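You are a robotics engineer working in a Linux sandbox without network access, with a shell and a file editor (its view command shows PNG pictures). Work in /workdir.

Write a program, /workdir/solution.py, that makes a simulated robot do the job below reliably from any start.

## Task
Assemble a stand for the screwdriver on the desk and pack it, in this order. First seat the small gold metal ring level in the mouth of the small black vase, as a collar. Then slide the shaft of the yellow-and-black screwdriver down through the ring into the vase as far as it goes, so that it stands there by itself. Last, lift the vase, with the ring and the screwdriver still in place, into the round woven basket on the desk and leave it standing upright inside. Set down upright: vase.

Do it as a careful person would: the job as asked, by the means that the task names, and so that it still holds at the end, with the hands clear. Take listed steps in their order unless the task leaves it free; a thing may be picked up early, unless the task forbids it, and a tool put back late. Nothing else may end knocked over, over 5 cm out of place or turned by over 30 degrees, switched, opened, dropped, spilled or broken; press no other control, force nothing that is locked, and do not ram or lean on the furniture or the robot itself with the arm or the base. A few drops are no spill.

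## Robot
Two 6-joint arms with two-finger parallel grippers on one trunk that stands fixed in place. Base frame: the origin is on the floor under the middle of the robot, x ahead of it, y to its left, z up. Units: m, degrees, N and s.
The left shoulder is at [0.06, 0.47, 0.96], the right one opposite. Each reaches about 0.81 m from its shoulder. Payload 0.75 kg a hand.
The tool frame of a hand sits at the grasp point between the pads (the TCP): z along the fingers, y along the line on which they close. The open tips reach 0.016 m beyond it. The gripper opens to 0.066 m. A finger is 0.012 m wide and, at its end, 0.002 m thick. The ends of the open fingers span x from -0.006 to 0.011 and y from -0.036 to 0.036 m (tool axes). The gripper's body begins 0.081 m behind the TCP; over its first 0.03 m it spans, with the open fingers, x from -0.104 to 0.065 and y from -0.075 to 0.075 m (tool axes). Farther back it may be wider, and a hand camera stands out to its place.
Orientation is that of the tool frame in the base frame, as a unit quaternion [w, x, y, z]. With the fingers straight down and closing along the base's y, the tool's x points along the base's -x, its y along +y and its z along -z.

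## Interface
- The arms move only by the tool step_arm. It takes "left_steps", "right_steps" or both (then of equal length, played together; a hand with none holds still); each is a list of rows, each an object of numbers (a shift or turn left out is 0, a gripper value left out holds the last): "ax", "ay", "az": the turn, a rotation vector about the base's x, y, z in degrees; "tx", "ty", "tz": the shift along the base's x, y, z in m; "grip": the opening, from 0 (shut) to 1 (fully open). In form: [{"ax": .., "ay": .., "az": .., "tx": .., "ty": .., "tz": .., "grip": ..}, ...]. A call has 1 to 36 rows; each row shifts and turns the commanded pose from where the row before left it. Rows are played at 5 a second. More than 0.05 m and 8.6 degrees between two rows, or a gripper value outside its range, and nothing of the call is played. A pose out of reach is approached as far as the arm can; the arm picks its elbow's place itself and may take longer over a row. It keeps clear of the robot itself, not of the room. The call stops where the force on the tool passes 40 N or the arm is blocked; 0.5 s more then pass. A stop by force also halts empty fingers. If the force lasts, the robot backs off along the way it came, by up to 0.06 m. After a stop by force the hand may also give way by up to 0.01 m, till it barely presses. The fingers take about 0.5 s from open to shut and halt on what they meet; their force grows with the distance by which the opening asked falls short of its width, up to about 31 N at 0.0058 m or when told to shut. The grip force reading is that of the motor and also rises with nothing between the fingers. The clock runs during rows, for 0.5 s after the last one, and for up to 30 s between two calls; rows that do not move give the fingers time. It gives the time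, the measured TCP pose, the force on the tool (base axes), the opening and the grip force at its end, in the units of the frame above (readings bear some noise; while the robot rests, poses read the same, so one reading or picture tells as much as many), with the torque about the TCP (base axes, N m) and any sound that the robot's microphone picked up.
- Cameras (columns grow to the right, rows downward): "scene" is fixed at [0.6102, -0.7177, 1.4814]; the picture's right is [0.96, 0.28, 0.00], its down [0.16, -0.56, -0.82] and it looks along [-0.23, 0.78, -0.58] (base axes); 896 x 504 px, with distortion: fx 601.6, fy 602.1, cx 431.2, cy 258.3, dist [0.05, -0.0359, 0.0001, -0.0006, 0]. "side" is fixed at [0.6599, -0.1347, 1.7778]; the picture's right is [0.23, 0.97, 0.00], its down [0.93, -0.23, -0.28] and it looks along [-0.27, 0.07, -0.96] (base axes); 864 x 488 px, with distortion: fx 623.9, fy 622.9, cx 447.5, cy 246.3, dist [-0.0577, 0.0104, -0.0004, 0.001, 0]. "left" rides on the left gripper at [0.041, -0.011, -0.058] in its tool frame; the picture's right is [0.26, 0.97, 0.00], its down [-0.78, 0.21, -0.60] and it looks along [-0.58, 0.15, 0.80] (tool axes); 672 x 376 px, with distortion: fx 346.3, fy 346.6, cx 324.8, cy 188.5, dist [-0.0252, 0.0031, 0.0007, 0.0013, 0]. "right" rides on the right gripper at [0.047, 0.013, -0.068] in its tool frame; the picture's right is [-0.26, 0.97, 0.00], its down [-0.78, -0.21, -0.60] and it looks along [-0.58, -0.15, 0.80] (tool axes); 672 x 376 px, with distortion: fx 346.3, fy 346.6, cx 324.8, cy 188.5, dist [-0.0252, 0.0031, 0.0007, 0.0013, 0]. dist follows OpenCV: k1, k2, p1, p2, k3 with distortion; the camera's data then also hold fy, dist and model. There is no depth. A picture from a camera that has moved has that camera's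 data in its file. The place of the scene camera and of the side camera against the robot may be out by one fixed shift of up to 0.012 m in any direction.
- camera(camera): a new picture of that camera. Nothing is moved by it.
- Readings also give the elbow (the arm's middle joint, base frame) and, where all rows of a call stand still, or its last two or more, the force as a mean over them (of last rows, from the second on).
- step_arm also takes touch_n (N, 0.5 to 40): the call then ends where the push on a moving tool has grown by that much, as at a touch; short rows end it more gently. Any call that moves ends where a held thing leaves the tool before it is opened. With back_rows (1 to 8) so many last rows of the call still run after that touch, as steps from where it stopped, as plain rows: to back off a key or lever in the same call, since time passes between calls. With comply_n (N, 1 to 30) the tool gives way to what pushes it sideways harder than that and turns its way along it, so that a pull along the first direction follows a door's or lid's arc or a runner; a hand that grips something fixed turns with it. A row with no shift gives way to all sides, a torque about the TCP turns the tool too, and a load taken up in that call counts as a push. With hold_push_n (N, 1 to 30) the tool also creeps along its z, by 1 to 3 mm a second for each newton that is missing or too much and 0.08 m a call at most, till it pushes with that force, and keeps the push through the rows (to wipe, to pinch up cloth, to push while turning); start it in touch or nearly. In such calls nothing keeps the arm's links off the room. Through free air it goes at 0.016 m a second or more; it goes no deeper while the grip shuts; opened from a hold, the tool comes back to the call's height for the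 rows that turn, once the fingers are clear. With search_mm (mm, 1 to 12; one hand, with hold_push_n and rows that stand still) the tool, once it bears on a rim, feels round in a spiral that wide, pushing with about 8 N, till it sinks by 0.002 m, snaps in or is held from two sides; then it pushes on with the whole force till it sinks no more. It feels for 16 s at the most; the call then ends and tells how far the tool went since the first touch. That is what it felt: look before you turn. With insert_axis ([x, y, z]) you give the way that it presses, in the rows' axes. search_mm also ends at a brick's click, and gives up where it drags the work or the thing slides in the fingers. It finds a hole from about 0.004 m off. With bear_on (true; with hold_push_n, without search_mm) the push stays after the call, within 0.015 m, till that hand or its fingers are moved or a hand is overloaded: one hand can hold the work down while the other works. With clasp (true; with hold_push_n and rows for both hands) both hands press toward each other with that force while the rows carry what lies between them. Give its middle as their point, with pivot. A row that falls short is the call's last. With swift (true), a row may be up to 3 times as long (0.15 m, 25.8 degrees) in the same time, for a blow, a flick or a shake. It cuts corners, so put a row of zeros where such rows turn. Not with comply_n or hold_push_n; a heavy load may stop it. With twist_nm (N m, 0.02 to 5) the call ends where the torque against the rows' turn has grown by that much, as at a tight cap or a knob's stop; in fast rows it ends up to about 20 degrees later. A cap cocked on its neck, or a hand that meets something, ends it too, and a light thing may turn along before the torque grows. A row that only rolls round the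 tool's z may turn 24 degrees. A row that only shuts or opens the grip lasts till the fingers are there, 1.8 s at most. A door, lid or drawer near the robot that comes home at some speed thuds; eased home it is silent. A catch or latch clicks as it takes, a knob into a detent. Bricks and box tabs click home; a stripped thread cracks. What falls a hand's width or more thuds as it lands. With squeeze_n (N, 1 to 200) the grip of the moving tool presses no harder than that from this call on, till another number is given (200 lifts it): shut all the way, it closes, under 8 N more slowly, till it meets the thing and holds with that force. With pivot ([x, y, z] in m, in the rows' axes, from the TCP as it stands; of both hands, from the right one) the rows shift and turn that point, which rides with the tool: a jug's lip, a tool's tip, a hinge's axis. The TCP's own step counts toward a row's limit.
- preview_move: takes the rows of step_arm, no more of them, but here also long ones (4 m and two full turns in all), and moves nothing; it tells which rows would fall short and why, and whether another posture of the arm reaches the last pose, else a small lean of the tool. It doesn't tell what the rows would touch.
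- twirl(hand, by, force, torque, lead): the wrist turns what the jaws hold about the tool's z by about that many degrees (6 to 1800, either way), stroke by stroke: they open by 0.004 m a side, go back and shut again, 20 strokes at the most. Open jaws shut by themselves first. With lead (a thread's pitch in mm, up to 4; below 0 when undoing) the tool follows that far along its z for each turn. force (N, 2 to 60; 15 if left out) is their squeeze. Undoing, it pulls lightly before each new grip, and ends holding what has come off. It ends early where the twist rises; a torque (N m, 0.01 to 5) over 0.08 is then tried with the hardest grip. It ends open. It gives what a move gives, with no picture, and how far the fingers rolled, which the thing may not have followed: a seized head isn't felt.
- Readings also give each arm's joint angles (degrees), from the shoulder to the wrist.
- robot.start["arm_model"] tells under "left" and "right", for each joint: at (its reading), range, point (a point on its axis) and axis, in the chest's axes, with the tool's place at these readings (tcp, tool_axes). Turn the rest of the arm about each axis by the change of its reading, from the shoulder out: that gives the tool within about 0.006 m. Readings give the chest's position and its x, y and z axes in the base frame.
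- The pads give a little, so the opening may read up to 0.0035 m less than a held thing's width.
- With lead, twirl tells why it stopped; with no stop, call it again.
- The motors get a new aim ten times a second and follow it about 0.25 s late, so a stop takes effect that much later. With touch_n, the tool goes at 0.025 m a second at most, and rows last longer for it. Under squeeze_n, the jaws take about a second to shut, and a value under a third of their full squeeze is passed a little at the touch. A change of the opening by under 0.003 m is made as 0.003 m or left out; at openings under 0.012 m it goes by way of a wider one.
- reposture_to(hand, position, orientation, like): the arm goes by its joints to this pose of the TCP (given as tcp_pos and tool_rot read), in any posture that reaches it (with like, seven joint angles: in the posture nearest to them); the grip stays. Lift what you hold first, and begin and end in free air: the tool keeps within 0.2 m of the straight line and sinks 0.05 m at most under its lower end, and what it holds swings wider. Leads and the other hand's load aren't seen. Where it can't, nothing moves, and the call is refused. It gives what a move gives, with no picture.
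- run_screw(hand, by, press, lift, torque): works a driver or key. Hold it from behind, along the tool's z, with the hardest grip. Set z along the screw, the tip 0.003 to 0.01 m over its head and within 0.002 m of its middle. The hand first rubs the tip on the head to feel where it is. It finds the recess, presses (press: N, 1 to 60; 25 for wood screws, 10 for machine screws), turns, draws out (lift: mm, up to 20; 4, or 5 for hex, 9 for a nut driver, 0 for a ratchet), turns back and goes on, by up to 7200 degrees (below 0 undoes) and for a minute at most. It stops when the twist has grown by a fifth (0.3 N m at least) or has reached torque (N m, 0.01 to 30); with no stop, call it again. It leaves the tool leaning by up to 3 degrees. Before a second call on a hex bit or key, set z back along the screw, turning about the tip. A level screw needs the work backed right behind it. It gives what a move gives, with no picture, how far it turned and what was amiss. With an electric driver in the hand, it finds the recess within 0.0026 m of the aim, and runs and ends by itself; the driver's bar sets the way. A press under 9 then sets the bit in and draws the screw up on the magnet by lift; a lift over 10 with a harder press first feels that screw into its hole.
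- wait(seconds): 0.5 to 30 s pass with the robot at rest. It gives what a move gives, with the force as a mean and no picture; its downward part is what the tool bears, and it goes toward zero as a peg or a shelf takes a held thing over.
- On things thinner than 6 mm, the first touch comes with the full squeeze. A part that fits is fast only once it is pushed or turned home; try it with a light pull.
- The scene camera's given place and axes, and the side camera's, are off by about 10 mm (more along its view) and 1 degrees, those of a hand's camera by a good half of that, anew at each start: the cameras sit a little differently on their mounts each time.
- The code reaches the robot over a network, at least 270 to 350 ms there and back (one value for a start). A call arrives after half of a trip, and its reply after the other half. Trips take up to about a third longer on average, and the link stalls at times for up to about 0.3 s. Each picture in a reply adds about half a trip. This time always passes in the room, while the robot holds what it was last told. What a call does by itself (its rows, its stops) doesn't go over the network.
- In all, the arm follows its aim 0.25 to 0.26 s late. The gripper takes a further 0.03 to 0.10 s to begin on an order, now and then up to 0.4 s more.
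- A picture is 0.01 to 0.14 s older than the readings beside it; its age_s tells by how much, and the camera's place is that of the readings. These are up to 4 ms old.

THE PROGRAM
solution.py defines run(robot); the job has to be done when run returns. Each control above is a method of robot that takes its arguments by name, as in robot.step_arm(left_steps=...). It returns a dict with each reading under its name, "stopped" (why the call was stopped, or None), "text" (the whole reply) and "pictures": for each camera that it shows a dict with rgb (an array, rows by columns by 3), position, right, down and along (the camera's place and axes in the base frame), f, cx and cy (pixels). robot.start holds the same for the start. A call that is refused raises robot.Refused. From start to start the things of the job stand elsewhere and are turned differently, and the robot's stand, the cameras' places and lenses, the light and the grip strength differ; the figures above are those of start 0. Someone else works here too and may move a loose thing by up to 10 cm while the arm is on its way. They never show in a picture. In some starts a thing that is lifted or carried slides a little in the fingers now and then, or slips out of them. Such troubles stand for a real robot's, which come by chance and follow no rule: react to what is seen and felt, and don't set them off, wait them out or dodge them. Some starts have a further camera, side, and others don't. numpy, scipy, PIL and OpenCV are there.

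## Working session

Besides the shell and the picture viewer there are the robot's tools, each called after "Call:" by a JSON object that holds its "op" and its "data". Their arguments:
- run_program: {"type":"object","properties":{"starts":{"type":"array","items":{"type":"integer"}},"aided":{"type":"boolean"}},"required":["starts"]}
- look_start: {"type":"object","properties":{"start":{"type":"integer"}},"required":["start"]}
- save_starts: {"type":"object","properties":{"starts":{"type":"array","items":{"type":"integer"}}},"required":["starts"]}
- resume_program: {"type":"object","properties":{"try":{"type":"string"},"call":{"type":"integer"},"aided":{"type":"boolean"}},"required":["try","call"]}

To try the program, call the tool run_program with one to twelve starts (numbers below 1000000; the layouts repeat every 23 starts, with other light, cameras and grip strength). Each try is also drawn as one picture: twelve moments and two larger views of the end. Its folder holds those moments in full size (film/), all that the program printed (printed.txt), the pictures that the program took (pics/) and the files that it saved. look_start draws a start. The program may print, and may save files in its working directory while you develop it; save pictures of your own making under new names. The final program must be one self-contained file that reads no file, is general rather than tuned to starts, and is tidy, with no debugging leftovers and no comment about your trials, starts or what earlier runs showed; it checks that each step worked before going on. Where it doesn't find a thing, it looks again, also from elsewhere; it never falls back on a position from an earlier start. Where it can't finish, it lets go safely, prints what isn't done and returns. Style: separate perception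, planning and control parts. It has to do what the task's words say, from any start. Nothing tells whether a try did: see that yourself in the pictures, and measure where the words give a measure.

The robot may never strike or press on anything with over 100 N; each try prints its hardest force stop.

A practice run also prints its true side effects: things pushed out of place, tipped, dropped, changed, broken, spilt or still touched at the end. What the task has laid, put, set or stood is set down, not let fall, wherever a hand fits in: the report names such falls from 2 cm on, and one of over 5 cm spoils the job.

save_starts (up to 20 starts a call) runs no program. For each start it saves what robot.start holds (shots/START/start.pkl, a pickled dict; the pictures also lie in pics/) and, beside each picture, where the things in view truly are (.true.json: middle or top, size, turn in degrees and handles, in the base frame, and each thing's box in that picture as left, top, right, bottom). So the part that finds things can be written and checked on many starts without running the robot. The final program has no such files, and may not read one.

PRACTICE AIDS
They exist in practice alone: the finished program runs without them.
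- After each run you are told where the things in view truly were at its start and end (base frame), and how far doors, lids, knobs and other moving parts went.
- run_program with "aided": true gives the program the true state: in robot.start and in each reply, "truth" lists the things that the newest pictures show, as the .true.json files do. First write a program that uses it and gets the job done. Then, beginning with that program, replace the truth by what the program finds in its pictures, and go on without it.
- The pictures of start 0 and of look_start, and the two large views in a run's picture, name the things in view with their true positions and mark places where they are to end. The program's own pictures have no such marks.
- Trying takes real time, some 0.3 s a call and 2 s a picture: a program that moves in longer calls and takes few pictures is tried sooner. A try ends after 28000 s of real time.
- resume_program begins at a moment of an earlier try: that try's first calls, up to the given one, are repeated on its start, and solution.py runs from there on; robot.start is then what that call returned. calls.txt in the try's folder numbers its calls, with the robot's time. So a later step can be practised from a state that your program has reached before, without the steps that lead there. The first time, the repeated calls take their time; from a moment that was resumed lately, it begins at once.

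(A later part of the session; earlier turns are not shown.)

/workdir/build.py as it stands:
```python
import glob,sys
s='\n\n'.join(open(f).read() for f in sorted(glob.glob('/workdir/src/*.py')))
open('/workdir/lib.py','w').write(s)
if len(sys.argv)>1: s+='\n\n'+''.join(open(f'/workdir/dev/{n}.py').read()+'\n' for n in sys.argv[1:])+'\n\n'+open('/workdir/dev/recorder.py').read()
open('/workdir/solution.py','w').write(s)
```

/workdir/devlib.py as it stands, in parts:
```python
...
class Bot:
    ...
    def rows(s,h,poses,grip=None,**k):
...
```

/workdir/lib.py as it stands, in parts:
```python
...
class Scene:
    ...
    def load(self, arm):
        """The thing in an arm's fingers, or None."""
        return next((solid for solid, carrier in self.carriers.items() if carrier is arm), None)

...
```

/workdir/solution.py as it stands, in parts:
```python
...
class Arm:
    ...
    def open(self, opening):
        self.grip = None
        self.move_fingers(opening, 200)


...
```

Call:
{"op": "run_program", "data": {"starts": [60,61,63,64,75,76,81,84], "aided": true}}

```text
start 60: the program ran to its end; ended at 320 s after 218 calls; force stops 0; side effects: none; picture: runs/037_start60/film.png
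truly, at the start (base frame, m): throwing ring middle [0.4, 0.06, 0.805], turned 0.0 degrees; clay vase middle [0.37, 0.18, 0.855], turned 0.0 degrees; cross screwdriver middle [0.53, -0.02, 0.815], turned 0.0 degrees; coiled basket middle [0.469, -0.144, 0.835], turned -175.0 degrees; display turntable switch middle [0.486, 0.16, 0.846], turned to -0.0 degrees (shut 0.0, open 36.0); clay hen middle [0.38, 0.34, 0.848], turned -90.0 degrees; voice fader middle [0.402, -0.27, 0.85], slid to 0.0 (shut 0.0, open 0.064); keys fader middle [0.402, -0.326, 0.85], slid to 0.0 (shut 0.0, open 0.064); voice bass knob middle [0.51, -0.27, 0.85], turned to 130.0 degrees (shut 0.0, open 260.0); display turntable plate middle [0.61, 0.23, 0.841], turned to 0.0 degrees (shut 0.0, open 360.0); display turntable middle [0.59, 0.23, 0.817], turned -90.0 degrees; tape fader middle [0.402, -0.382, 0.85], slid to 0.0 (shut 0.0, open 0.064); voice treble knob middle [0.562, -0.27, 0.85], turned to 130.0 degrees (shut 0.0, open 260.0)
truly, at the end (base frame, m): throwing ring middle [0.471, -0.145, 0.913], turned 6.0 degrees; clay vase middle [0.471, -0.145, 0.86], turned -30.0 degrees; cross screwdriver middle [0.467, -0.145, 0.914], turned -171.0 degrees; coiled basket middle [0.469, -0.144, 0.835], turned -175.0 degrees; voice fader middle [0.402, -0.27, 0.85], slid to 0.0 (shut 0.0, open 0.064); keys fader middle [0.402, -0.326, 0.85], slid to 0.0 (shut 0.0, open 0.064); tape fader middle [0.402, -0.382, 0.85], slid to 0.0 (shut 0.0, open 0.064); clay hen middle [0.38, 0.34, 0.848], turned -90.0 degrees; main fader middle [0.402, -0.438, 0.85], slid to 0.0 (shut 0.0, open 0.064); voice bass knob middle [0.51, -0.27, 0.85], turned to 130.0 degrees (shut 0.0, open 260.0); keys bass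 knob middle [0.51, -0.326, 0.85], turned to 130.0 degrees (shut 0.0, open 260.0); record button middle [0.41, -0.495, 0.844], slid to -0.0 (shut 0.0, open 0.003); display turntable switch middle [0.486, 0.16, 0.846], turned to -0.0 degrees (shut 0.0, open 36.0); tape bass knob middle [0.51, -0.382, 0.85], turned to 130.0 degrees (shut 0.0, open 260.0); sound mixer middle [0.51, -0.38, 0.946], turned -90.0 degrees; main bass knob middle [0.51, -0.438, 0.85], turned to 130.0 degrees (shut 0.0, open 260.0)
truly, parts that move: display turntable switch turns from 0 (shut) to 36 (open) degrees: -0 at the start, -0 to -0 on the way, -0 at the end; voice fader slides from 0 (shut) to 64 (open) mm: 0 at the start, 0 to 0 on the way, 0 at the end; keys fader slides from 0 (shut) to 64 (open) mm: 0 at the start, 0 to 0 on the way, 0 at the end; voice bass knob turns from 0 (shut) to 260 (open) degrees: 130 at the start, 130 to 130 on the way, 130 at the end; display turntable plate turns from 0 (shut) to 360 (open) degrees: 0 at the start, 0 to 0 on the way, 0 at the end; tape fader slides from 0 (shut) to 64 (open) mm: 0 at the start, 0 to 0 on the way, 0 at the end; voice treble knob turns from 0 (shut) to 260 (open) degrees: 130 at the start, 130 to 130 on the way, 130 at the end; main fader slides from 0 (shut) to 64 (open) mm: 0 at the start, 0 to 0 on the way, 0 at the end
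218 Done: the vase stands in the basket, with the ring and the screwdriver in place.
2:get_ 42:take-r 67:seat-l 93:leve 105:take-s 127:stan-l 158:take-v 189:pack-r 213:chec

start 61: the program ran to its end; ended at 336 s after 231 calls; force stops 0; side effects: none; picture: runs/037_start61/film.png
truly, at the start (base frame, m): throwing ring middle [0.4, 0.01, 0.805], turned 0.0 degrees; clay vase middle [0.37, 0.13, 0.855], turned 0.0 degrees; cross screwdriver middle [0.53, -0.07, 0.815], turned 0.0 degrees; coiled basket middle [0.38, -0.187, 0.835], turned -170.0 degrees; display turntable switch middle [0.486, 0.11, 0.846], turned to -0.0 degrees (shut 0.0, open 36.0); clay hen middle [0.38, 0.29, 0.848], turned -90.0 degrees; voice fader middle [0.402, -0.32, 0.85], slid to 0.0 (shut 0.0, open 0.064); keys fader middle [0.402, -0.376, 0.85], slid to 0.0 (shut 0.0, open 0.064); voice bass knob middle [0.51, -0.32, 0.85], turned to 130.0 degrees (shut 0.0, open 260.0); display turntable middle [0.59, 0.18, 0.817], turned -90.0 degrees; display turntable plate middle [0.61, 0.18, 0.841], turned to 0.0 degrees (shut 0.0, open 360.0); tape fader middle [0.402, -0.432, 0.85], slid to 0.0 (shut 0.0, open 0.064)
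truly, at the end (base frame, m): throwing ring middle [0.381, -0.189, 0.913], turned -22.0 degrees; clay vase middle [0.381, -0.189, 0.86], turned -22.0 degrees; cross screwdriver middle [0.377, -0.189, 0.914], turned -147.0 degrees; coiled basket middle [0.38, -0.187, 0.835], turned -170.0 degrees; voice fader middle [0.402, -0.32, 0.85], slid to 0.0 (shut 0.0, open 0.064); clay hen middle [0.38, 0.29, 0.848], turned -90.0 degrees; keys fader middle [0.402, -0.376, 0.85], slid to 0.0 (shut 0.0, open 0.064); tape fader middle [0.402, -0.432, 0.85], slid to 0.0 (shut 0.0, open 0.064); main fader middle [0.402, -0.488, 0.85], slid to 0.0 (shut 0.0, open 0.064); voice bass knob middle [0.51, -0.32, 0.85], turned to 130.0 degrees (shut 0.0, open 260.0); keys bass knob middle [0.51, -0.376, 0.85], turned to 130.0 degrees (shut 0.0, open 260.0); display turntable switch middle [0.486, 0.11, 0.846], turned to -0.0 degrees (shut 0.0, open 36.0)
truly, parts that move: display turntable switch turns from 0 (shut) to 36 (open) degrees: -0 at the start, -0 to -0 on the way, -0 at the end; voice fader slides from 0 (shut) to 64 (open) mm: 0 at the start, 0 to 0 on the way, 0 at the end; keys fader slides from 0 (shut) to 64 (open) mm: 0 at the start, 0 to 0 on the way, 0 at the end; voice bass knob turns from 0 (shut) to 260 (open) degrees: 130 at the start, 130 to 130 on the way, 130 at the end; display turntable plate turns from 0 (shut) to 360 (open) degrees: 0 at the start, 0 to 0 on the way, 0 at the end; tape fader slides from 0 (shut) to 64 (open) mm: 0 at the start, 0 to 0 on the way, 0 at the end; main fader slides from 0 (shut) to 64 (open) mm: 0 at the start, 0 to 0 on the way, 0 at the end; keys bass knob turns from 0 (shut) to 260 (open) degrees: 130 at the start, 130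 to 130 on the way, 130 at the end
116 Setback: the screwdriver is no longer where it was.
231 Done: the vase stands in the basket, with the ring and the screwdriver in place.
2:get_ 42:take-r 68:seat-l 90:leve 105:take-s 117:find 122:take-s 146:stan-r 177:take-v 202:pack-r 226:chec

start 63: the program ran to its end; ended at 326 s after 224 calls; force stops 0; side effects: none; picture: runs/037_start63/film.png
truly, at the start (base frame, m): throwing ring middle [0.35, 0.06, 0.805], turned 0.0 degrees; clay vase middle [0.32, 0.18, 0.855], turned 0.0 degrees; cross screwdriver middle [0.48, -0.02, 0.815], turned 0.0 degrees; coiled basket middle [0.367, -0.136, 0.835], turned 173.0 degrees; clay hen middle [0.33, 0.34, 0.848], turned -90.0 degrees; display turntable switch middle [0.436, 0.16, 0.846], turned to -0.0 degrees (shut 0.0, open 36.0); voice fader middle [0.352, -0.27, 0.85], slid to 0.0 (shut 0.0, open 0.064); keys fader middle [0.352, -0.326, 0.85], slid to 0.0 (shut 0.0, open 0.064); display turntable plate middle [0.56, 0.23, 0.841], turned to 0.0 degrees (shut 0.0, open 360.0); voice bass knob middle [0.46, -0.27, 0.85], turned to 130.0 degrees (shut 0.0, open 260.0); display turntable middle [0.54, 0.23, 0.817], turned -90.0 degrees; voice treble knob middle [0.512, -0.27, 0.85], turned to 130.0 degrees (shut 0.0, open 260.0); keys bass knob middle [0.46, -0.326, 0.85], turned to 130.0 degrees (shut 0.0, open 260.0); tape fader middle [0.352, -0.382, 0.85], slid to 0.0 (shut 0.0, open 0.064); keys treble knob middle [0.512, -0.326, 0.85], turned to 130.0 degrees (shut 0.0, open 260.0); voice gain knob middle [0.564, -0.27, 0.85], turned to 0.0 degrees (shut 0.0, open 260.0)
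truly, at the end (base frame, m): throwing ring middle [0.369, -0.134, 0.913], turned -24.0 degrees; clay vase middle [0.369, -0.134, 0.86], turned -24.0 degrees; cross screwdriver middle [0.365, -0.135, 0.914], turned -128.0 degrees; coiled basket middle [0.367, -0.136, 0.835], turned 173.0 degrees; voice fader middle [0.352, -0.27, 0.85], slid to 0.0 (shut 0.0, open 0.064); keys fader middle [0.352, -0.326, 0.85], slid to 0.0 (shut 0.0, open 0.064); tape fader middle [0.352, -0.382, 0.85], slid to 0.0 (shut 0.0, open 0.064); clay hen middle [0.33, 0.34, 0.848], turned -90.0 degrees; main fader middle [0.352, -0.438, 0.85], slid to 0.0 (shut 0.0, open 0.064); voice bass knob middle [0.46, -0.27, 0.85], turned to 130.0 degrees (shut 0.0, open 260.0); keys bass knob middle [0.46, -0.326, 0.85], turned to 130.0 degrees (shut 0.0, open 260.0); tape bass knob middle [0.46, -0.382, 0.85], turned to 130.0 degrees (shut 0.0, open 260.0); display turntable switch middle [0.436, 0.16, 0.846], turned to -0.0 degrees (shut 0.0, open 36.0); record button middle [0.36, -0.495, 0.844], slid to -0.0 (shut 0.0, open 0.003); voice treble knob middle [0.512, -0.27, 0.85], turned to 130.0 degrees (shut 0.0, open 260.0); sound mixer middle [0.46, -0.38, 0.946], turned -90.0 degrees
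truly, parts that move: display turntable switch turns from 0 (shut) to 36 (open) degrees: -0 at the start, -0 to -0 on the way, -0 at the end; voice fader slides from 0 (shut) to 64 (open) mm: 0 at the start, 0 to 0 on the way, 0 at the end; keys fader slides from 0 (shut) to 64 (open) mm: 0 at the start, 0 to 0 on the way, 0 at the end; display turntable plate turns from 0 (shut) to 360 (open) degrees: 0 at the start, 0 to 0 on the way, 0 at the end; voice bass knob turns from 0 (shut) to 260 (open) degrees: 130 at the start, 130 to 130 on the way, 130 at the end; voice treble knob turns from 0 (shut) to 260 (open) degrees: 130 at the start, 130 to 130 on the way, 130 at the end; keys bass knob turns from 0 (shut) to 260 (open) degrees: 130 at the start, 130 to 130 on the way, 130 at the end; tape fader slides from 0 (shut) to 64 (open) mm: 0 at the start, 0 to 0 on the way, 0 at the end
113 Setback: the screwdriver is no longer where it was.
224 Done: the vase stands in the basket, with the ring and the screwdriver in place.
2:get_ 42:take-r 67:seat-l 89:leve 102:take-s 114:find 119:take-s 141:stan-r 169:take-v 196:pack-r 219:chec

start 64: the program ran to its end; ended at 318 s after 213 calls; force stops 0; side effects: none; picture: runs/037_start64/film.png
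truly, at the start (base frame, m): throwing ring middle [0.45, 0.06, 0.805], turned 0.0 degrees; clay vase middle [0.42, 0.18, 0.855], turned 0.0 degrees; cross screwdriver middle [0.58, -0.02, 0.815], turned 0.0 degrees; coiled basket middle [0.424, -0.144, 0.835], turned 93.0 degrees; voice fader middle [0.452, -0.27, 0.85], slid to 0.0 (shut 0.0, open 0.064); display turntable switch middle [0.536, 0.16, 0.846], turned to -0.0 degrees (shut 0.0, open 36.0); clay hen middle [0.43, 0.34, 0.848], turned -90.0 degrees; keys fader middle [0.452, -0.326, 0.85], slid to 0.0 (shut 0.0, open 0.064); voice bass knob middle [0.56, -0.27, 0.85], turned to 130.0 degrees (shut 0.0, open 260.0); tape fader middle [0.452, -0.382, 0.85], slid to 0.0 (shut 0.0, open 0.064); keys bass knob middle [0.56, -0.326, 0.85], turned to 130.0 degrees (shut 0.0, open 260.0)
truly, at the end (base frame, m): throwing ring middle [0.424, -0.144, 0.913], turned -20.0 degrees; clay vase middle [0.424, -0.144, 0.86], turned -20.0 degrees; cross screwdriver middle [0.429, -0.144, 0.914], turned -30.0 degrees; coiled basket middle [0.424, -0.144, 0.835], turned 93.0 degrees; voice fader middle [0.452, -0.27, 0.85], slid to 0.0 (shut 0.0, open 0.064); keys fader middle [0.452, -0.326, 0.85], slid to 0.0 (shut 0.0, open 0.064); tape fader middle [0.452, -0.382, 0.85], slid to 0.0 (shut 0.0, open 0.064); clay hen middle [0.43, 0.34, 0.848], turned -90.0 degrees; main fader middle [0.452, -0.438, 0.85], slid to 0.0 (shut 0.0, open 0.064); record button middle [0.46, -0.495, 0.844], slid to -0.0 (shut 0.0, open 0.003); voice bass knob middle [0.56, -0.27, 0.85], turned to 130.0 degrees (shut 0.0, open 260.0); keys bass knob middle [0.56, -0.326, 0.85], turned to 130.0 degrees (shut 0.0, open 260.0)
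truly, parts that move: voice fader slides from 0 (shut) to 64 (open) mm: 0 at the start, 0 to 0 on the way, 0 at the end; display turntable switch turns from 0 (shut) to 36 (open) degrees: -0 at the start, -0 to -0 on the way, -0 at the end; keys fader slides from 0 (shut) to 64 (open) mm: 0 at the start, 0 to 0 on the way, 0 at the end; voice bass knob turns from 0 (shut) to 260 (open) degrees: 130 at the start, 130 to 130 on the way, 130 at the end; tape fader slides from 0 (shut) to 64 (open) mm: 0 at the start, 0 to 0 on the way, 0 at the end; keys bass knob turns from 0 (shut) to 260 (open) degrees: 130 at the start, 130 to 130 on the way, 130 at the end; main fader slides from 0 (shut) to 64 (open) mm: 0 at the start, 0 to 0 on the way, 0 at the end; record button slides from 0 (shut) to 3 (open) mm: -0 at the start, -0 to -0 on the way, -0 at the end
213 Done: the vase stands in the basket, with the ring and the screwdriver in place.
2:get_ 42:take-r 70:seat-l 92:leve 106:take-s 128:stan-l 155:take-v 179:pack-l 208:chec

start 75: the program ran to its end; ended at 321 s after 216 calls; force stops 0; side effects: none; picture: runs/037_start75/film.png
truly, at the start (base frame, m): throwing ring middle [0.4, 0.01, 0.805], turned 0.0 degrees; clay vase middle [0.37, 0.13, 0.855], turned 0.0 degrees; cross screwdriver middle [0.53, -0.07, 0.815], turned 0.0 degrees; coiled basket middle [0.443, -0.19, 0.835], turned -8.0 degrees; display turntable switch middle [0.486, 0.11, 0.846], turned to -0.0 degrees (shut 0.0, open 36.0); clay hen middle [0.38, 0.29, 0.848], turned -90.0 degrees; voice fader middle [0.402, -0.32, 0.85], slid to 0.0 (shut 0.0, open 0.064); keys fader middle [0.402, -0.376, 0.85], slid to 0.0 (shut 0.0, open 0.064); voice bass knob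 middle [0.51, -0.32, 0.85], turned to 130.0 degrees (shut 0.0, open 260.0); tape fader middle [0.402, -0.432, 0.85], slid to 0.0 (shut 0.0, open 0.064); keys bass knob middle [0.51, -0.376, 0.85], turned to 130.0 degrees (shut 0.0, open 260.0); display turntable middle [0.59, 0.18, 0.817], turned -90.0 degrees; display turntable plate middle [0.61, 0.18, 0.841], turned to 0.0 degrees (shut 0.0, open 360.0); voice treble knob middle [0.562, -0.32, 0.85], turned to 130.0 degrees (shut 0.0, open 260.0)
truly, at the end (base frame, m): throwing ring middle [0.443, -0.192, 0.915], turned -35.0 degrees; clay vase middle [0.443, -0.192, 0.86], turned -26.0 degrees; cross screwdriver middle [0.44, -0.192, 0.917], turned -171.0 degrees; coiled basket middle [0.443, -0.19, 0.835], turned -8.0 degrees; voice fader middle [0.402, -0.32, 0.85], slid to 0.0 (shut 0.0, open 0.064); keys fader middle [0.402, -0.376, 0.85], slid to 0.0 (shut 0.0, open 0.064); clay hen middle [0.38, 0.29, 0.848], turned -90.0 degrees; tape fader middle [0.402, -0.432, 0.85], slid to 0.0 (shut 0.0, open 0.064); main fader middle [0.402, -0.488, 0.85], slid to 0.0 (shut 0.0, open 0.064); voice bass knob middle [0.51, -0.32, 0.85], turned to 130.0 degrees (shut 0.0, open 260.0); keys bass knob middle [0.51, -0.376, 0.85], turned to 130.0 degrees (shut 0.0, open 260.0); display turntable switch middle [0.486, 0.11, 0.846], turned to -0.0 degrees (shut 0.0, open 36.0); tape bass knob middle [0.51, -0.432, 0.85], turned to 130.0 degrees (shut 0.0, open 260.0); record button middle [0.41, -0.545, 0.844], slid to -0.0 (shut 0.0, open 0.003)
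truly, parts that move: display turntable switch turns from 0 (shut) to 36 (open) degrees: -0 at the start, -0 to -0 on the way, -0 at the end; voice fader slides from 0 (shut) to 64 (open) mm: 0 at the start, 0 to 0 on the way, 0 at the end; keys fader slides from 0 (shut) to 64 (open) mm: 0 at the start, 0 to 0 on the way, 0 at the end; voice bass knob turns from 0 (shut) to 260 (open) degrees: 130 at the start, 130 to 130 on the way, 130 at the end; tape fader slides from 0 (shut) to 64 (open) mm: 0 at the start, 0 to 0 on the way, 0 at the end; keys bass knob turns from 0 (shut) to 260 (open) degrees: 130 at the start, 130 to 130 on the way, 130 at the end; display turntable plate turns from 0 (shut) to 360 (open) degrees: 0 at the start, 0 to 0 on the way, 0 at the end; voice treble knob turns from 0 (shut) to 260 (open) degrees: 130 at the start, 130 to 130 on the way, 130 at the end
216 Done: the vase stands in the basket, with the ring and the screwdriver in place.
2:get_ 42:take-r 68:seat-l 98:leve 111:take-s 134:stan-r 163:take-v 187:pack-r 211:chec

start 76: the program ran to its end; ended at 343 s after 221 calls; force stops 0; side effects: none; picture: runs/037_start76/film.png
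truly, at the start (base frame, m): throwing ring middle [0.4, 0.06, 0.805], turned 0.0 degrees; clay vase middle [0.37, 0.18, 0.855], turned 0.0 degrees; cross screwdriver middle [0.53, -0.02, 0.815], turned 0.0 degrees; coiled basket middle [0.449, -0.147, 0.835], turned -90.0 degrees; display turntable switch middle [0.486, 0.16, 0.846], turned to -0.0 degrees (shut 0.0, open 36.0); clay hen middle [0.38, 0.34, 0.848], turned -90.0 degrees; voice fader middle [0.402, -0.27, 0.85], slid to 0.0 (shut 0.0, open 0.064); keys fader middle [0.402, -0.326, 0.85], slid to 0.0 (shut 0.0, open 0.064); voice bass knob middle [0.51, -0.27, 0.85], turned to 130.0 degrees (shut 0.0, open 260.0); display turntable plate middle [0.61, 0.23, 0.841], turned to 0.0 degrees (shut 0.0, open 360.0); tape fader middle [0.402, -0.382, 0.85], slid to 0.0 (shut 0.0, open 0.064); display turntable middle [0.59, 0.23, 0.817], turned -90.0 degrees; keys bass knob middle [0.51, -0.326, 0.85], turned to 130.0 degrees (shut 0.0, open 260.0); voice treble knob middle [0.562, -0.27, 0.85], turned to 130.0 degrees (shut 0.0, open 260.0); keys treble knob middle [0.562, -0.326, 0.85], turned to 130.0 degrees (shut 0.0, open 260.0); main fader middle [0.402, -0.438, 0.85], slid to 0.0 (shut 0.0, open 0.064)
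truly, at the end (base frame, m): throwing ring middle [0.45, -0.148, 0.913], turned -23.0 degrees; clay vase middle [0.45, -0.147, 0.86], turned -23.0 degrees; cross screwdriver middle [0.447, -0.148, 0.914], turned -114.0 degrees; coiled basket middle [0.449, -0.147, 0.835], turned -90.0 degrees; voice fader middle [0.402, -0.27, 0.85], slid to 0.0 (shut 0.0, open 0.064); keys fader middle [0.402, -0.326, 0.85], slid to 0.0 (shut 0.0, open 0.064); tape fader middle [0.402, -0.382, 0.85], slid to 0.0 (shut 0.0, open 0.064); clay hen middle [0.38, 0.34, 0.848], turned -90.0 degrees; main fader middle [0.402, -0.438, 0.85], slid to 0.0 (shut 0.0, open 0.064); voice bass knob middle [0.51, -0.27, 0.85], turned to 130.0 degrees (shut 0.0, open 260.0); keys bass knob middle [0.51, -0.326, 0.85], turned to 130.0 degrees (shut 0.0, open 260.0); record button middle [0.41, -0.495, 0.844], slid to -0.0 (shut 0.0, open 0.003); tape bass knob middle [0.51, -0.382, 0.85], turned to 130.0 degrees (shut 0.0, open 260.0); display turntable switch middle [0.486, 0.16, 0.846], turned to -0.0 degrees (shut 0.0, open 36.0); sound mixer middle [0.51, -0.38, 0.946], turned -90.0 degrees; main bass knob middle [0.51, -0.438, 0.85], turned to 130.0 degrees (shut 0.0, open 260.0)
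truly, parts that move: display turntable switch turns from 0 (shut) to 36 (open) degrees: -0 at the start, -0 to -0 on the way, -0 at the end; voice fader slides from 0 (shut) to 64 (open) mm: 0 at the start, 0 to 0 on the way, 0 at the end; keys fader slides from 0 (shut) to 64 (open) mm: 0 at the start, 0 to 0 on the way, 0 at the end; voice bass knob turns from 0 (shut) to 260 (open) degrees: 130 at the start, 130 to 130 on the way, 130 at the end; display turntable plate turns from 0 (shut) to 360 (open) degrees: 0 at the start, 0 to 0 on the way, 0 at the end; tape fader slides from 0 (shut) to 64 (open) mm: 0 at the start, 0 to 0 on the way, 0 at the end; keys bass knob turns from 0 (shut) to 260 (open) degrees: 130 at the start, 130 to 130 on the way, 130 at the end; voice treble knob turns from 0 (shut) to 260 (open) degrees: 130 at the start, 130 to 130 on the way, 130 at the end
221 Done: the vase stands in the basket, with the ring and the screwdriver in place.
2:get_ 42:take-r 69:seat-l 93:leve 111:take-s 133:stan-l 162:take-v 193:pack-r 216:chec

start 81: the program ran to its end; ended at 416 s after 271 calls; force stops 0; side effects: none; picture: runs/037_start81/film.png
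truly, at the start (base frame, m): throwing ring middle [0.45, 0.01, 0.805], turned 0.0 degrees; clay vase middle [0.42, 0.13, 0.855], turned 0.0 degrees; cross screwdriver middle [0.58, -0.07, 0.815], turned 0.0 degrees; coiled basket middle [0.469, -0.179, 0.835], turned 179.0 degrees; clay hen middle [0.43, 0.29, 0.848], turned -90.0 degrees; display turntable switch middle [0.536, 0.11, 0.846], turned to -0.0 degrees (shut 0.0, open 36.0); voice fader middle [0.452, -0.32, 0.85], slid to 0.0 (shut 0.0, open 0.064); keys fader middle [0.452, -0.376, 0.85], slid to 0.0 (shut 0.0, open 0.064); display turntable middle [0.64, 0.18, 0.817], turned -90.0 degrees; display turntable plate middle [0.66, 0.18, 0.841], turned to 0.0 degrees (shut 0.0, open 360.0); voice bass knob middle [0.56, -0.32, 0.85], turned to 130.0 degrees (shut 0.0, open 260.0)
truly, at the end (base frame, m): throwing ring middle [0.471, -0.179, 0.913], turned -21.0 degrees; clay vase middle [0.471, -0.179, 0.86], turned -21.0 degrees; cross screwdriver middle [0.476, -0.18, 0.914], turned 27.0 degrees; coiled basket middle [0.469, -0.179, 0.835], turned 179.0 degrees; voice fader middle [0.452, -0.32, 0.85], slid to 0.0 (shut 0.0, open 0.064); clay hen middle [0.43, 0.29, 0.848], turned -90.0 degrees; keys fader middle [0.452, -0.376, 0.85], slid to 0.0 (shut 0.0, open 0.064); tape fader middle [0.452, -0.432, 0.85], slid to 0.0 (shut 0.0, open 0.064); main fader middle [0.452, -0.488, 0.85], slid to 0.0 (shut 0.0, open 0.064)
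truly, parts that move: display turntable switch turns from 0 (shut) to 36 (open) degrees: -0 at the start, -0 to -0 on the way, -0 at the end; voice fader slides from 0 (shut) to 64 (open) mm: 0 at the start, 0 to 0 on the way, 0 at the end; keys fader slides from 0 (shut) to 64 (open) mm: 0 at the start, 0 to 0 on the way, 0 at the end; display turntable plate turns from 0 (shut) to 360 (open) degrees: 0 at the start, 0 to 0 on the way, 0 at the end; voice bass knob turns from 0 (shut) to 260 (open) degrees: 130 at the start, 130 to 130 on the way, 130 at the end; tape fader slides from 0 (shut) to 64 (open) mm: 0 at the start, 0 to 0 on the way, 0 at the end; main fader slides from 0 (shut) to 64 (open) mm: 0 at the start, 0 to 0 on the way, 0 at the end; voice treble knob turns from 0 (shut) to 260 (open) degrees: 130 at the start, 130 to 130 on the way, 130 at the end
125 Setback: the load has slipped out of the right hand.
159 Setback: there is no way to bring the screwdriver to the vase as it is held.
271 Done: the vase stands in the basket, with the ring and the screwdriver in place.
2:get_ 42:take-r 64:seat-l 90:leve 105:take-s 127:find 132:take-s 154:stan-r 154:put_-r 159:find 164:take-s 187:stan-r 216:take-v 243:pack-r 266:chec

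start 84: the program ran to its end; ended at 369 s after 249 calls; force stops 0; side effects: none; picture: runs/037_start84/film.png
truly, at the start (base frame, m): throwing ring middle [0.4, 0.01, 0.805], turned 0.0 degrees; clay vase middle [0.37, 0.13, 0.855], turned 0.0 degrees; cross screwdriver middle [0.53, -0.07, 0.815], turned 0.0 degrees; coiled basket middle [0.38, -0.187, 0.835], turned -170.0 degrees; clay hen middle [0.38, 0.29, 0.848], turned -90.0 degrees; display turntable switch middle [0.486, 0.11, 0.846], turned to -0.0 degrees (shut 0.0, open 36.0); voice fader middle [0.402, -0.32, 0.85], slid to 0.0 (shut 0.0, open 0.064); display turntable plate middle [0.61, 0.18, 0.841], turned to 0.0 degrees (shut 0.0, open 360.0); display turntable middle [0.59, 0.18, 0.817], turned -90.0 degrees; keys fader middle [0.402, -0.376, 0.85], slid to 0.0 (shut 0.0, open 0.064); voice bass knob middle [0.51, -0.32, 0.85], turned to 130.0 degrees (shut 0.0, open 260.0); tape fader middle [0.402, -0.432, 0.85], slid to 0.0 (shut 0.0, open 0.064); voice treble knob middle [0.562, -0.32, 0.85], turned to 130.0 degrees (shut 0.0, open 260.0); keys bass knob middle [0.51, -0.376, 0.85], turned to 130.0 degrees (shut 0.0, open 260.0)
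truly, at the end (base frame, m): throwing ring middle [0.381, -0.187, 0.913], turned -24.0 degrees; clay vase middle [0.381, -0.187, 0.86], turned -24.0 degrees; cross screwdriver middle [0.386, -0.187, 0.915], turned 18.0 degrees; coiled basket middle [0.38, -0.187, 0.835], turned -170.0 degrees; voice fader middle [0.402, -0.32, 0.85], slid to 0.0 (shut 0.0, open 0.064); clay hen middle [0.38, 0.29, 0.848], turned -90.0 degrees; keys fader middle [0.402, -0.376, 0.85], slid to 0.0 (shut 0.0, open 0.064); tape fader middle [0.402, -0.432, 0.85], slid to 0.0 (shut 0.0, open 0.064); main fader middle [0.402, -0.488, 0.85], slid to 0.0 (shut 0.0, open 0.064); voice bass knob middle [0.51, -0.32, 0.85], turned to 130.0 degrees (shut 0.0, open 260.0); keys bass knob middle [0.51, -0.376, 0.85], turned to 130.0 degrees (shut 0.0, open 260.0); display turntable switch middle [0.486, 0.11, 0.846], turned to -0.0 degrees (shut 0.0, open 36.0)
truly, parts that move: display turntable switch turns from 0 (shut) to 36 (open) degrees: -0 at the start, -0 to -0 on the way, -0 at the end; voice fader slides from 0 (shut) to 64 (open) mm: 0 at the start, 0 to 0 on the way, 0 at the end; display turntable plate turns from 0 (shut) to 360 (open) degrees: 0 at the start, 0 to 0 on the way, 0 at the end; keys fader slides from 0 (shut) to 64 (open) mm: 0 at the start, 0 to 0 on the way, 0 at the end; voice bass knob turns from 0 (shut) to 260 (open) degrees: 130 at the start, 130 to 130 on the way, 130 at the end; tape fader slides from 0 (shut) to 64 (open) mm: 0 at the start, 0 to 0 on the way, 0 at the end; voice treble knob turns from 0 (shut) to 260 (open) degrees: 130 at the start, 130 to 130 on the way, 130 at the end; keys bass knob turns from 0 (shut) to 260 (open) degrees: 130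 at the start, 130 to 130 on the way, 130 at the end
125 Setback: the load has slipped out of the right hand.
249 Done: the vase stands in the basket, with the ring and the screwdriver in place.
2:get_ 42:take-r 66:seat-l 92:leve 105:take-s 127:find 132:take-s 160:stan-r 195:take-v 220:pack-r 244:chec
```

```bash
cd /workdir; python3 ev.py 037; cat tl.py; python3 tl.py 037_start81 119 160 right screwdriver
```

```text
037_start60 88:ring moved [ 0.     0.    -0.008] leve(r1) take-s(r0) 128:scre slid [-0.001 -0.007 -0.002] take-v(r0) 183:vase slid [ 0.    -0.006 -0.   ] chec(r0) 218:"Done: the vase stands in the b" end tilts 0 0 87
037_start61 85:ring moved [-0.001 -0.001 -0.008] leve(r3) take-s(r0) 112:scre moved [-0.05   0.051  0.   ] 116:"the screwdriver is no longer wh" take-s(r0) 147:scre slid [-0.016  0.002 -0.006] 148:scre slid [ 0.002 -0.004  0.   ] take-v(r0) chec(r0) 231:"Done: the vase stands in the b" end tilts 0 0 87
037_start63 84:ring moved [ 0.     0.    -0.006] leve(r1) take-s(r0) 109:scre moved [ 0.052 -0.023  0.   ] 111:scre moved [ 0.009 -0.004  0.   ] 113:"the screwdriver is no longer wh" take-s(r0) take-v(r0) chec(r0) 224:"Done: the vase stands in the b" end tilts 0 0 88
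037_start64 87:ring moved [ 0.001 -0.001 -0.009] leve(r6) take-s(r1) take-v(r1) chec(r1) 213:"Done: the vase stands in the b" end tilts 0 1 85
037_start75 leve(r3) take-s(r1) 135:scre slid [-0.002 -0.004 -0.001] take-v(r1) chec(r1) 216:"Done: the vase stands in the b" end tilts 0 1 87
037_start76 88:ring moved [-0.001  0.    -0.007] leve(r5) take-s(r3) 134:scre slid [ 0.005 -0.005  0.008] take-v(r3) chec(r3) 221:"Done: the vase stands in the b" end tilts 0 3 89
037_start81 85:ring moved [ 0.001  0.    -0.009] leve(r5) take-s(r0) 124:scre slid [0.028 0.022 0.086] 124:STOP in row 6 (right hand): the held thing left the tool; 125:"the load has slipped out of the" take-s(r0) 150:scre slid [0.014 0.001 0.024] 156:scre slid [-0.012 -0.    -0.017] 159:"there is no way to bring the sc" take-s(r0) 188:scre slid [-0.003 -0.005  0.002] take-v(r0) chec(r0) 271:"Done: the vase stands in the b" end tilts 0 0 86
037_start84 87:ring moved [-0.001 -0.001 -0.009] leve(r3) take-s(r0) 124:scre slid [0.119 0.045 0.099] 124:STOP in row 9 (right hand): the held thing left the tool; 125:"the load has slipped out of the" take-s(r0) 161:scre slid [-0.015 -0.004 -0.005] take-v(r0) chec(r0) 249:"Done: the vase stands in the b" end tilts 0 0 82
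from off import *
r=Run(sys.argv[1]); a,b=int(sys.argv[2]),int(sys.argv[3]); h=sys.argv[4]; names=sys.argv[5:]; T={}; last=None
for i,(n,k,x) in enumerate(r.log):
    for t in x.get('truth') or []: T[t['name']]=t
    if not a<=i<=b: continue
    tr=' '.join(f"{nm[:4]}{t['centre']}{t['tilt']}".replace(', ',',') for nm in names for q,t in T.items() if q.endswith(nm)); new=tr!=last; last=tr
    if n=='camera':
        if new: print(i,'  look',tr)
    else:
        q=reading_joints(x,h); p=r.chains[h].true_pose(q)
        print(i,n[:4],len(k.get(h+'_steps',[])),'t%.0f'%x['time_s'],p.p.round(4),'w%.4f'%x[h+'_gripper_width'],'F',np.round(x[h+'_ft_force']).astype(int),(x['stopped'] or '')[:60],x.get('sound') or '',tr if new else '')
119   look scre[0.58,-0.07,0.815]0
122 step 3 t207 [ 0.5564 -0.0692  0.8222] w0.0450 F [-23 -22   4]   
123 step 2 t209 [ 0.5574 -0.0693  0.8216] w0.0252 F [-24 -24   3]   scre[0.581,-0.069,0.815]0
124 step 9 t211 [ 0.5107 -0.0574  0.9103] w0.0000 F [12 15  4] stopped in row 6 (right hand): the held thing left the tool;  scre[0.551,-0.045,0.813]79
125 repo 0 t212 [ 0.5105 -0.0577  0.9103] w0.0000 F [-3 -6 -3]   
126 step 2 t214 [ 0.5107 -0.0578  0.9104] w0.0659 F [-2 -2 -2]   
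127 step 7 t216 [ 0.4678 -0.0484  0.989 ] w0.0659 F [  1  -2 -10]   
128 step 16 t220 [ 0.2109 -0.2571  1.1225] w0.0659 F [ 8 10  8]   
133 step 17 t230 [ 0.4486 -0.0279  0.9422] w0.0450 F [-12 -14  -1]   
138 step 5 t234 [ 0.466  -0.0344  0.8873] w0.0450 F [3 5 6]   
143 step 3 t238 [ 0.4767 -0.0359  0.8492] w0.0450 F [-1 -1  5]   
148 step 3 t243 [ 0.4877 -0.0378  0.8193] w0.0446 F [-16 -18   4]   
149 step 2 t244 [ 0.4884 -0.0369  0.8189] w0.0274 F [-12 -15   4]   scre[0.552,-0.045,0.813]79
150 step 9 t247 [ 0.4481 -0.0274  0.942 ] w0.0284 F [ -2  -2 -10]   scre[0.506,-0.033,0.909]79
152   look scre[0.506,-0.033,0.91]79
155 step 4 t254 [ 0.4884 -0.0395  0.9074] w0.0284 F [-21 -25  -4]   scre[0.546,-0.046,0.875]79
156 step 7 t256 [ 0.4896 -0.038   0.8287] w0.0284 F [6 6 6]   scre[0.553,-0.046,0.816]79
157 step 6 t258 [ 0.488  -0.0369  0.8217] w0.0284 F [ 2  2 10]   scre[0.553,-0.046,0.813]78
158 step 2 t260 [ 0.4876 -0.0371  0.8193] w0.0454 F [1 1 7]   scre[0.553,-0.046,0.813]79
159 step 7 t262 [ 0.4597 -0.031   0.9055] w0.0454 F [-2 -2 -9]   
160 step 17 t266 [ 0.2084 -0.2563  1.1228] w0.0659 F [ 6 10  7]   
```

```bash
cd /workdir && python3 build.py && awk 'length>120{print FILENAME":"FNR": "length}' src/*.py | wc -l; awk 'length>120{print FILENAME":"FNR": "$0}' src/*.py; cat > lint.py <<'E'
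import ast,re,collections
s=open('solution.py').read(); t=ast.parse(s); words=collections.Counter(re.findall(r'[A-Za-z_]\w*',s))
names=set()
for n in ast.walk(t):
    if isinstance(n,(ast.FunctionDef,ast.ClassDef)): names.add(n.name)
    if isinstance(n,ast.Name) and isinstance(n.ctx,ast.Store): names.add(n.id)
    if isinstance(n,ast.Attribute) and isinstance(n.ctx,ast.Store): names.add(n.attr)
    if isinstance(n,ast.alias): names.add(n.name)
print('once:',[n for n in names if words[n]<2 and not n.startswith('__')])
for f in ast.walk(t):
    if isinstance(f,ast.FunctionDef):
        st={n.id for n in ast.walk(f) if isinstance(n,ast.Name) and isinstance(n.ctx,ast.Store)}|{a.arg for a in f.args.args}
        ld={n.id for n in ast.walk(f) if isinstance(n,ast.Name) and isinstance(n.ctx,ast.Load)}
        u=st-ld-{'_','self'}
        if u: print(f.name,u)
print(len(s.splitlines()),'lines')
E
python3 lint.py
```

```text
18
src/10_geometry.py:38:                         + [[-32, 0, -100, 18], [-30, 0, -120, 20], [0, 0, -115, 25], [0, 0, -145, 36], [0, 0, -175, 33]]) / 1000
src/30_perception.py:98: VASE = Solid("vase", [(0, 0), (25, 0), (40, 38.5), (19.8, 90.5), (24.6, 110), (22.5, 110), (17, 90.5), (36, 38.5), (22, 6), (0, 6)],
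src/30_perception.py:100: DRIVER = Solid("screwdriver", [(0, 0), (1, 0), (2.7, 9), (2.7, 95.5), (7, 95.5), (11.7, 99), (13.7, 105), (12.8, 126), (16, 145),
src/30_perception.py:103: BASKET = Solid("basket", [(0, 0), (55, 0), (63, 22), (67.5, 45), (72.5, 65), (72.5, 70), (67, 70), (67, 64), (63, 45), (58, 24),
src/30_perception.py:174:     spots = outline.points[:, None] + 1.2 * view.pixel_size(pose.p) * np.arange(-3, 4)[:, None] * outline.across[:, None]
src/35_clutter.py:15:         agrees = smooth(grain * rest, 0.006) > 0.55 * np.sqrt(smooth(grain ** 2, 0.006) * smooth(rest ** 2, 0.006) + 0.3)
src/38_scene.py:54:         """Marks a thing as being somewhere else, likely on the desk below. What rides on it is expected to be with it."""
src/38_scene.py:144:         freedom = shifts(slack * x, 0.0005 * y, slack * z) + turns(0.08 * y) + (turns(0.015 * z) if solid is DRIVER else [])
src/40_planning.py:58:         places, sizes = other.chain.spheres(np.radians(PARK[other.hand]) if other_parked else other.joints, FULL_OPENING)
src/40_planning.py:80:                 room += [gaps(centres, radii).min(), np.min((centres[:, 2] - radii)[FINGER_COUNT:]) - LOW_CLUTTER_Z + 0.01]
src/40_planning.py:173:                 takes += [self.way(arm, goal, back, GRIPS[DRIVER].opened, gaps, penalty) for back in (0.12 * UP @ R, [0, 0, -0.13])]
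src/40_planning.py:188:         return None if lifted is None else way._replace(cost=way.cost + max(0.0, (CARRYING_BEND - lifted[2]) / 0.08) ** 2)
src/40_planning.py:197:         """The poses by which the hand raises the vase to a height. A stretched arm first draws it in on a shallow ramp."""
src/40_planning.py:203:             ramps = [(course + 0.4 * UP) * excess / (course @ unit(inward)) for course in courses if course @ unit(inward) > 0.6]
src/40_planning.py:206:                 ramp = min(ramps, key=lambda ramp: round(self.scene.clutter.nearness(*VASE.spheres(shifted(vase, ramp))), 1))
src/40_planning.py:218:         return cheapest(self.vase_way(arm, floor + offset * inward, np.arcsin(-hold.R[2, 2]), lambda R: VASE_LIFT @ R, gaps,
src/50_control.py:98:         """The poses to command for going through a list of joint angles. What the lag model misses now is carried along."""
src/60_job.py:137:         views += [View(name, picture, self.link.robot.start) for name, picture in self.link.robot.start["pictures"].items()]
once: ['numpy', 'run']
1743 lines
```

```bash
cd /workdir && cat > t28.py <<'E'
import pickle,glob,numpy as np
for p in sorted(glob.glob('runs/*/log.pkl')):
    if p[5:8]<'019': continue
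    log,notes=pickle.load(open(p,'rb'))
    for h in ('left','right'):
        held=None
        for i,(n,k,x) in enumerate(log):
            if 'left_tcp_pos' not in x or n=='camera': continue
            w=x[h+'_gripper_width']; rows=k.get(h+'_steps') or []; z=x[h+'_tcp_pos'][2]
            if rows and 'grip' in rows[0]:
                held=(i,x['time_s'],z,w) if 'squeeze_n' in k and w>rows[0]['grip']*.066+.004 else None; last=(x['time_s'],z); continue
            if held and (w<held[3]-.006 or 'left the tool' in (x.get('stopped') or '')):
                print(p[5:-8],h,'grip@',held[0],'w%.3f'%held[3],'slip@',i,'dt %.1f..%.1f'%(last[0]-held[1],x['time_s']-held[1]),'dz %.3f..%.3f'%(last[1]-held[2],z-held[2]),'w%.3f'%w,(x.get('stopped') or '')[:20],len(rows)); held=None
            last=(x['time_s'],z)
E
python3 t28.py
```

```text
030_start42 right grip@ 124 w0.030 slip@ 125 dt 0.0..2.4 dz 0.000..0.087 w0.000 stopped in row 6 (ri 9
030_start44 right grip@ 176 w0.043 slip@ 177 dt 0.0..2.7 dz 0.000..0.097 w0.023  7
030_start45 right grip@ 123 w0.025 slip@ 124 dt 0.0..2.9 dz 0.000..0.125 w0.000 stopped in row 8 (ri 9
031_start44 right grip@ 5 w0.043 slip@ 7 dt 0.0..3.0 dz 0.000..0.096 w0.035 stopped in row 7 (ri 7
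032_start61 right grip@ 152 w0.033 slip@ 164 dt 29.8..32.7 dz 0.041..0.060 w0.000 stopped in row 9 (ri 36
036_start60 right grip@ 21 w0.043 slip@ 28 dt 9.9..12.3 dz 0.020..0.068 w0.034 stopped in row 4 (ri 4
037_start81 right grip@ 123 w0.025 slip@ 124 dt 0.0..2.6 dz 0.000..0.088 w0.000 stopped in row 6 (ri 9
037_start84 right grip@ 123 w0.030 slip@ 124 dt 0.0..3.4 dz 0.000..0.124 w0.000 stopped in row 9 (ri 9
```

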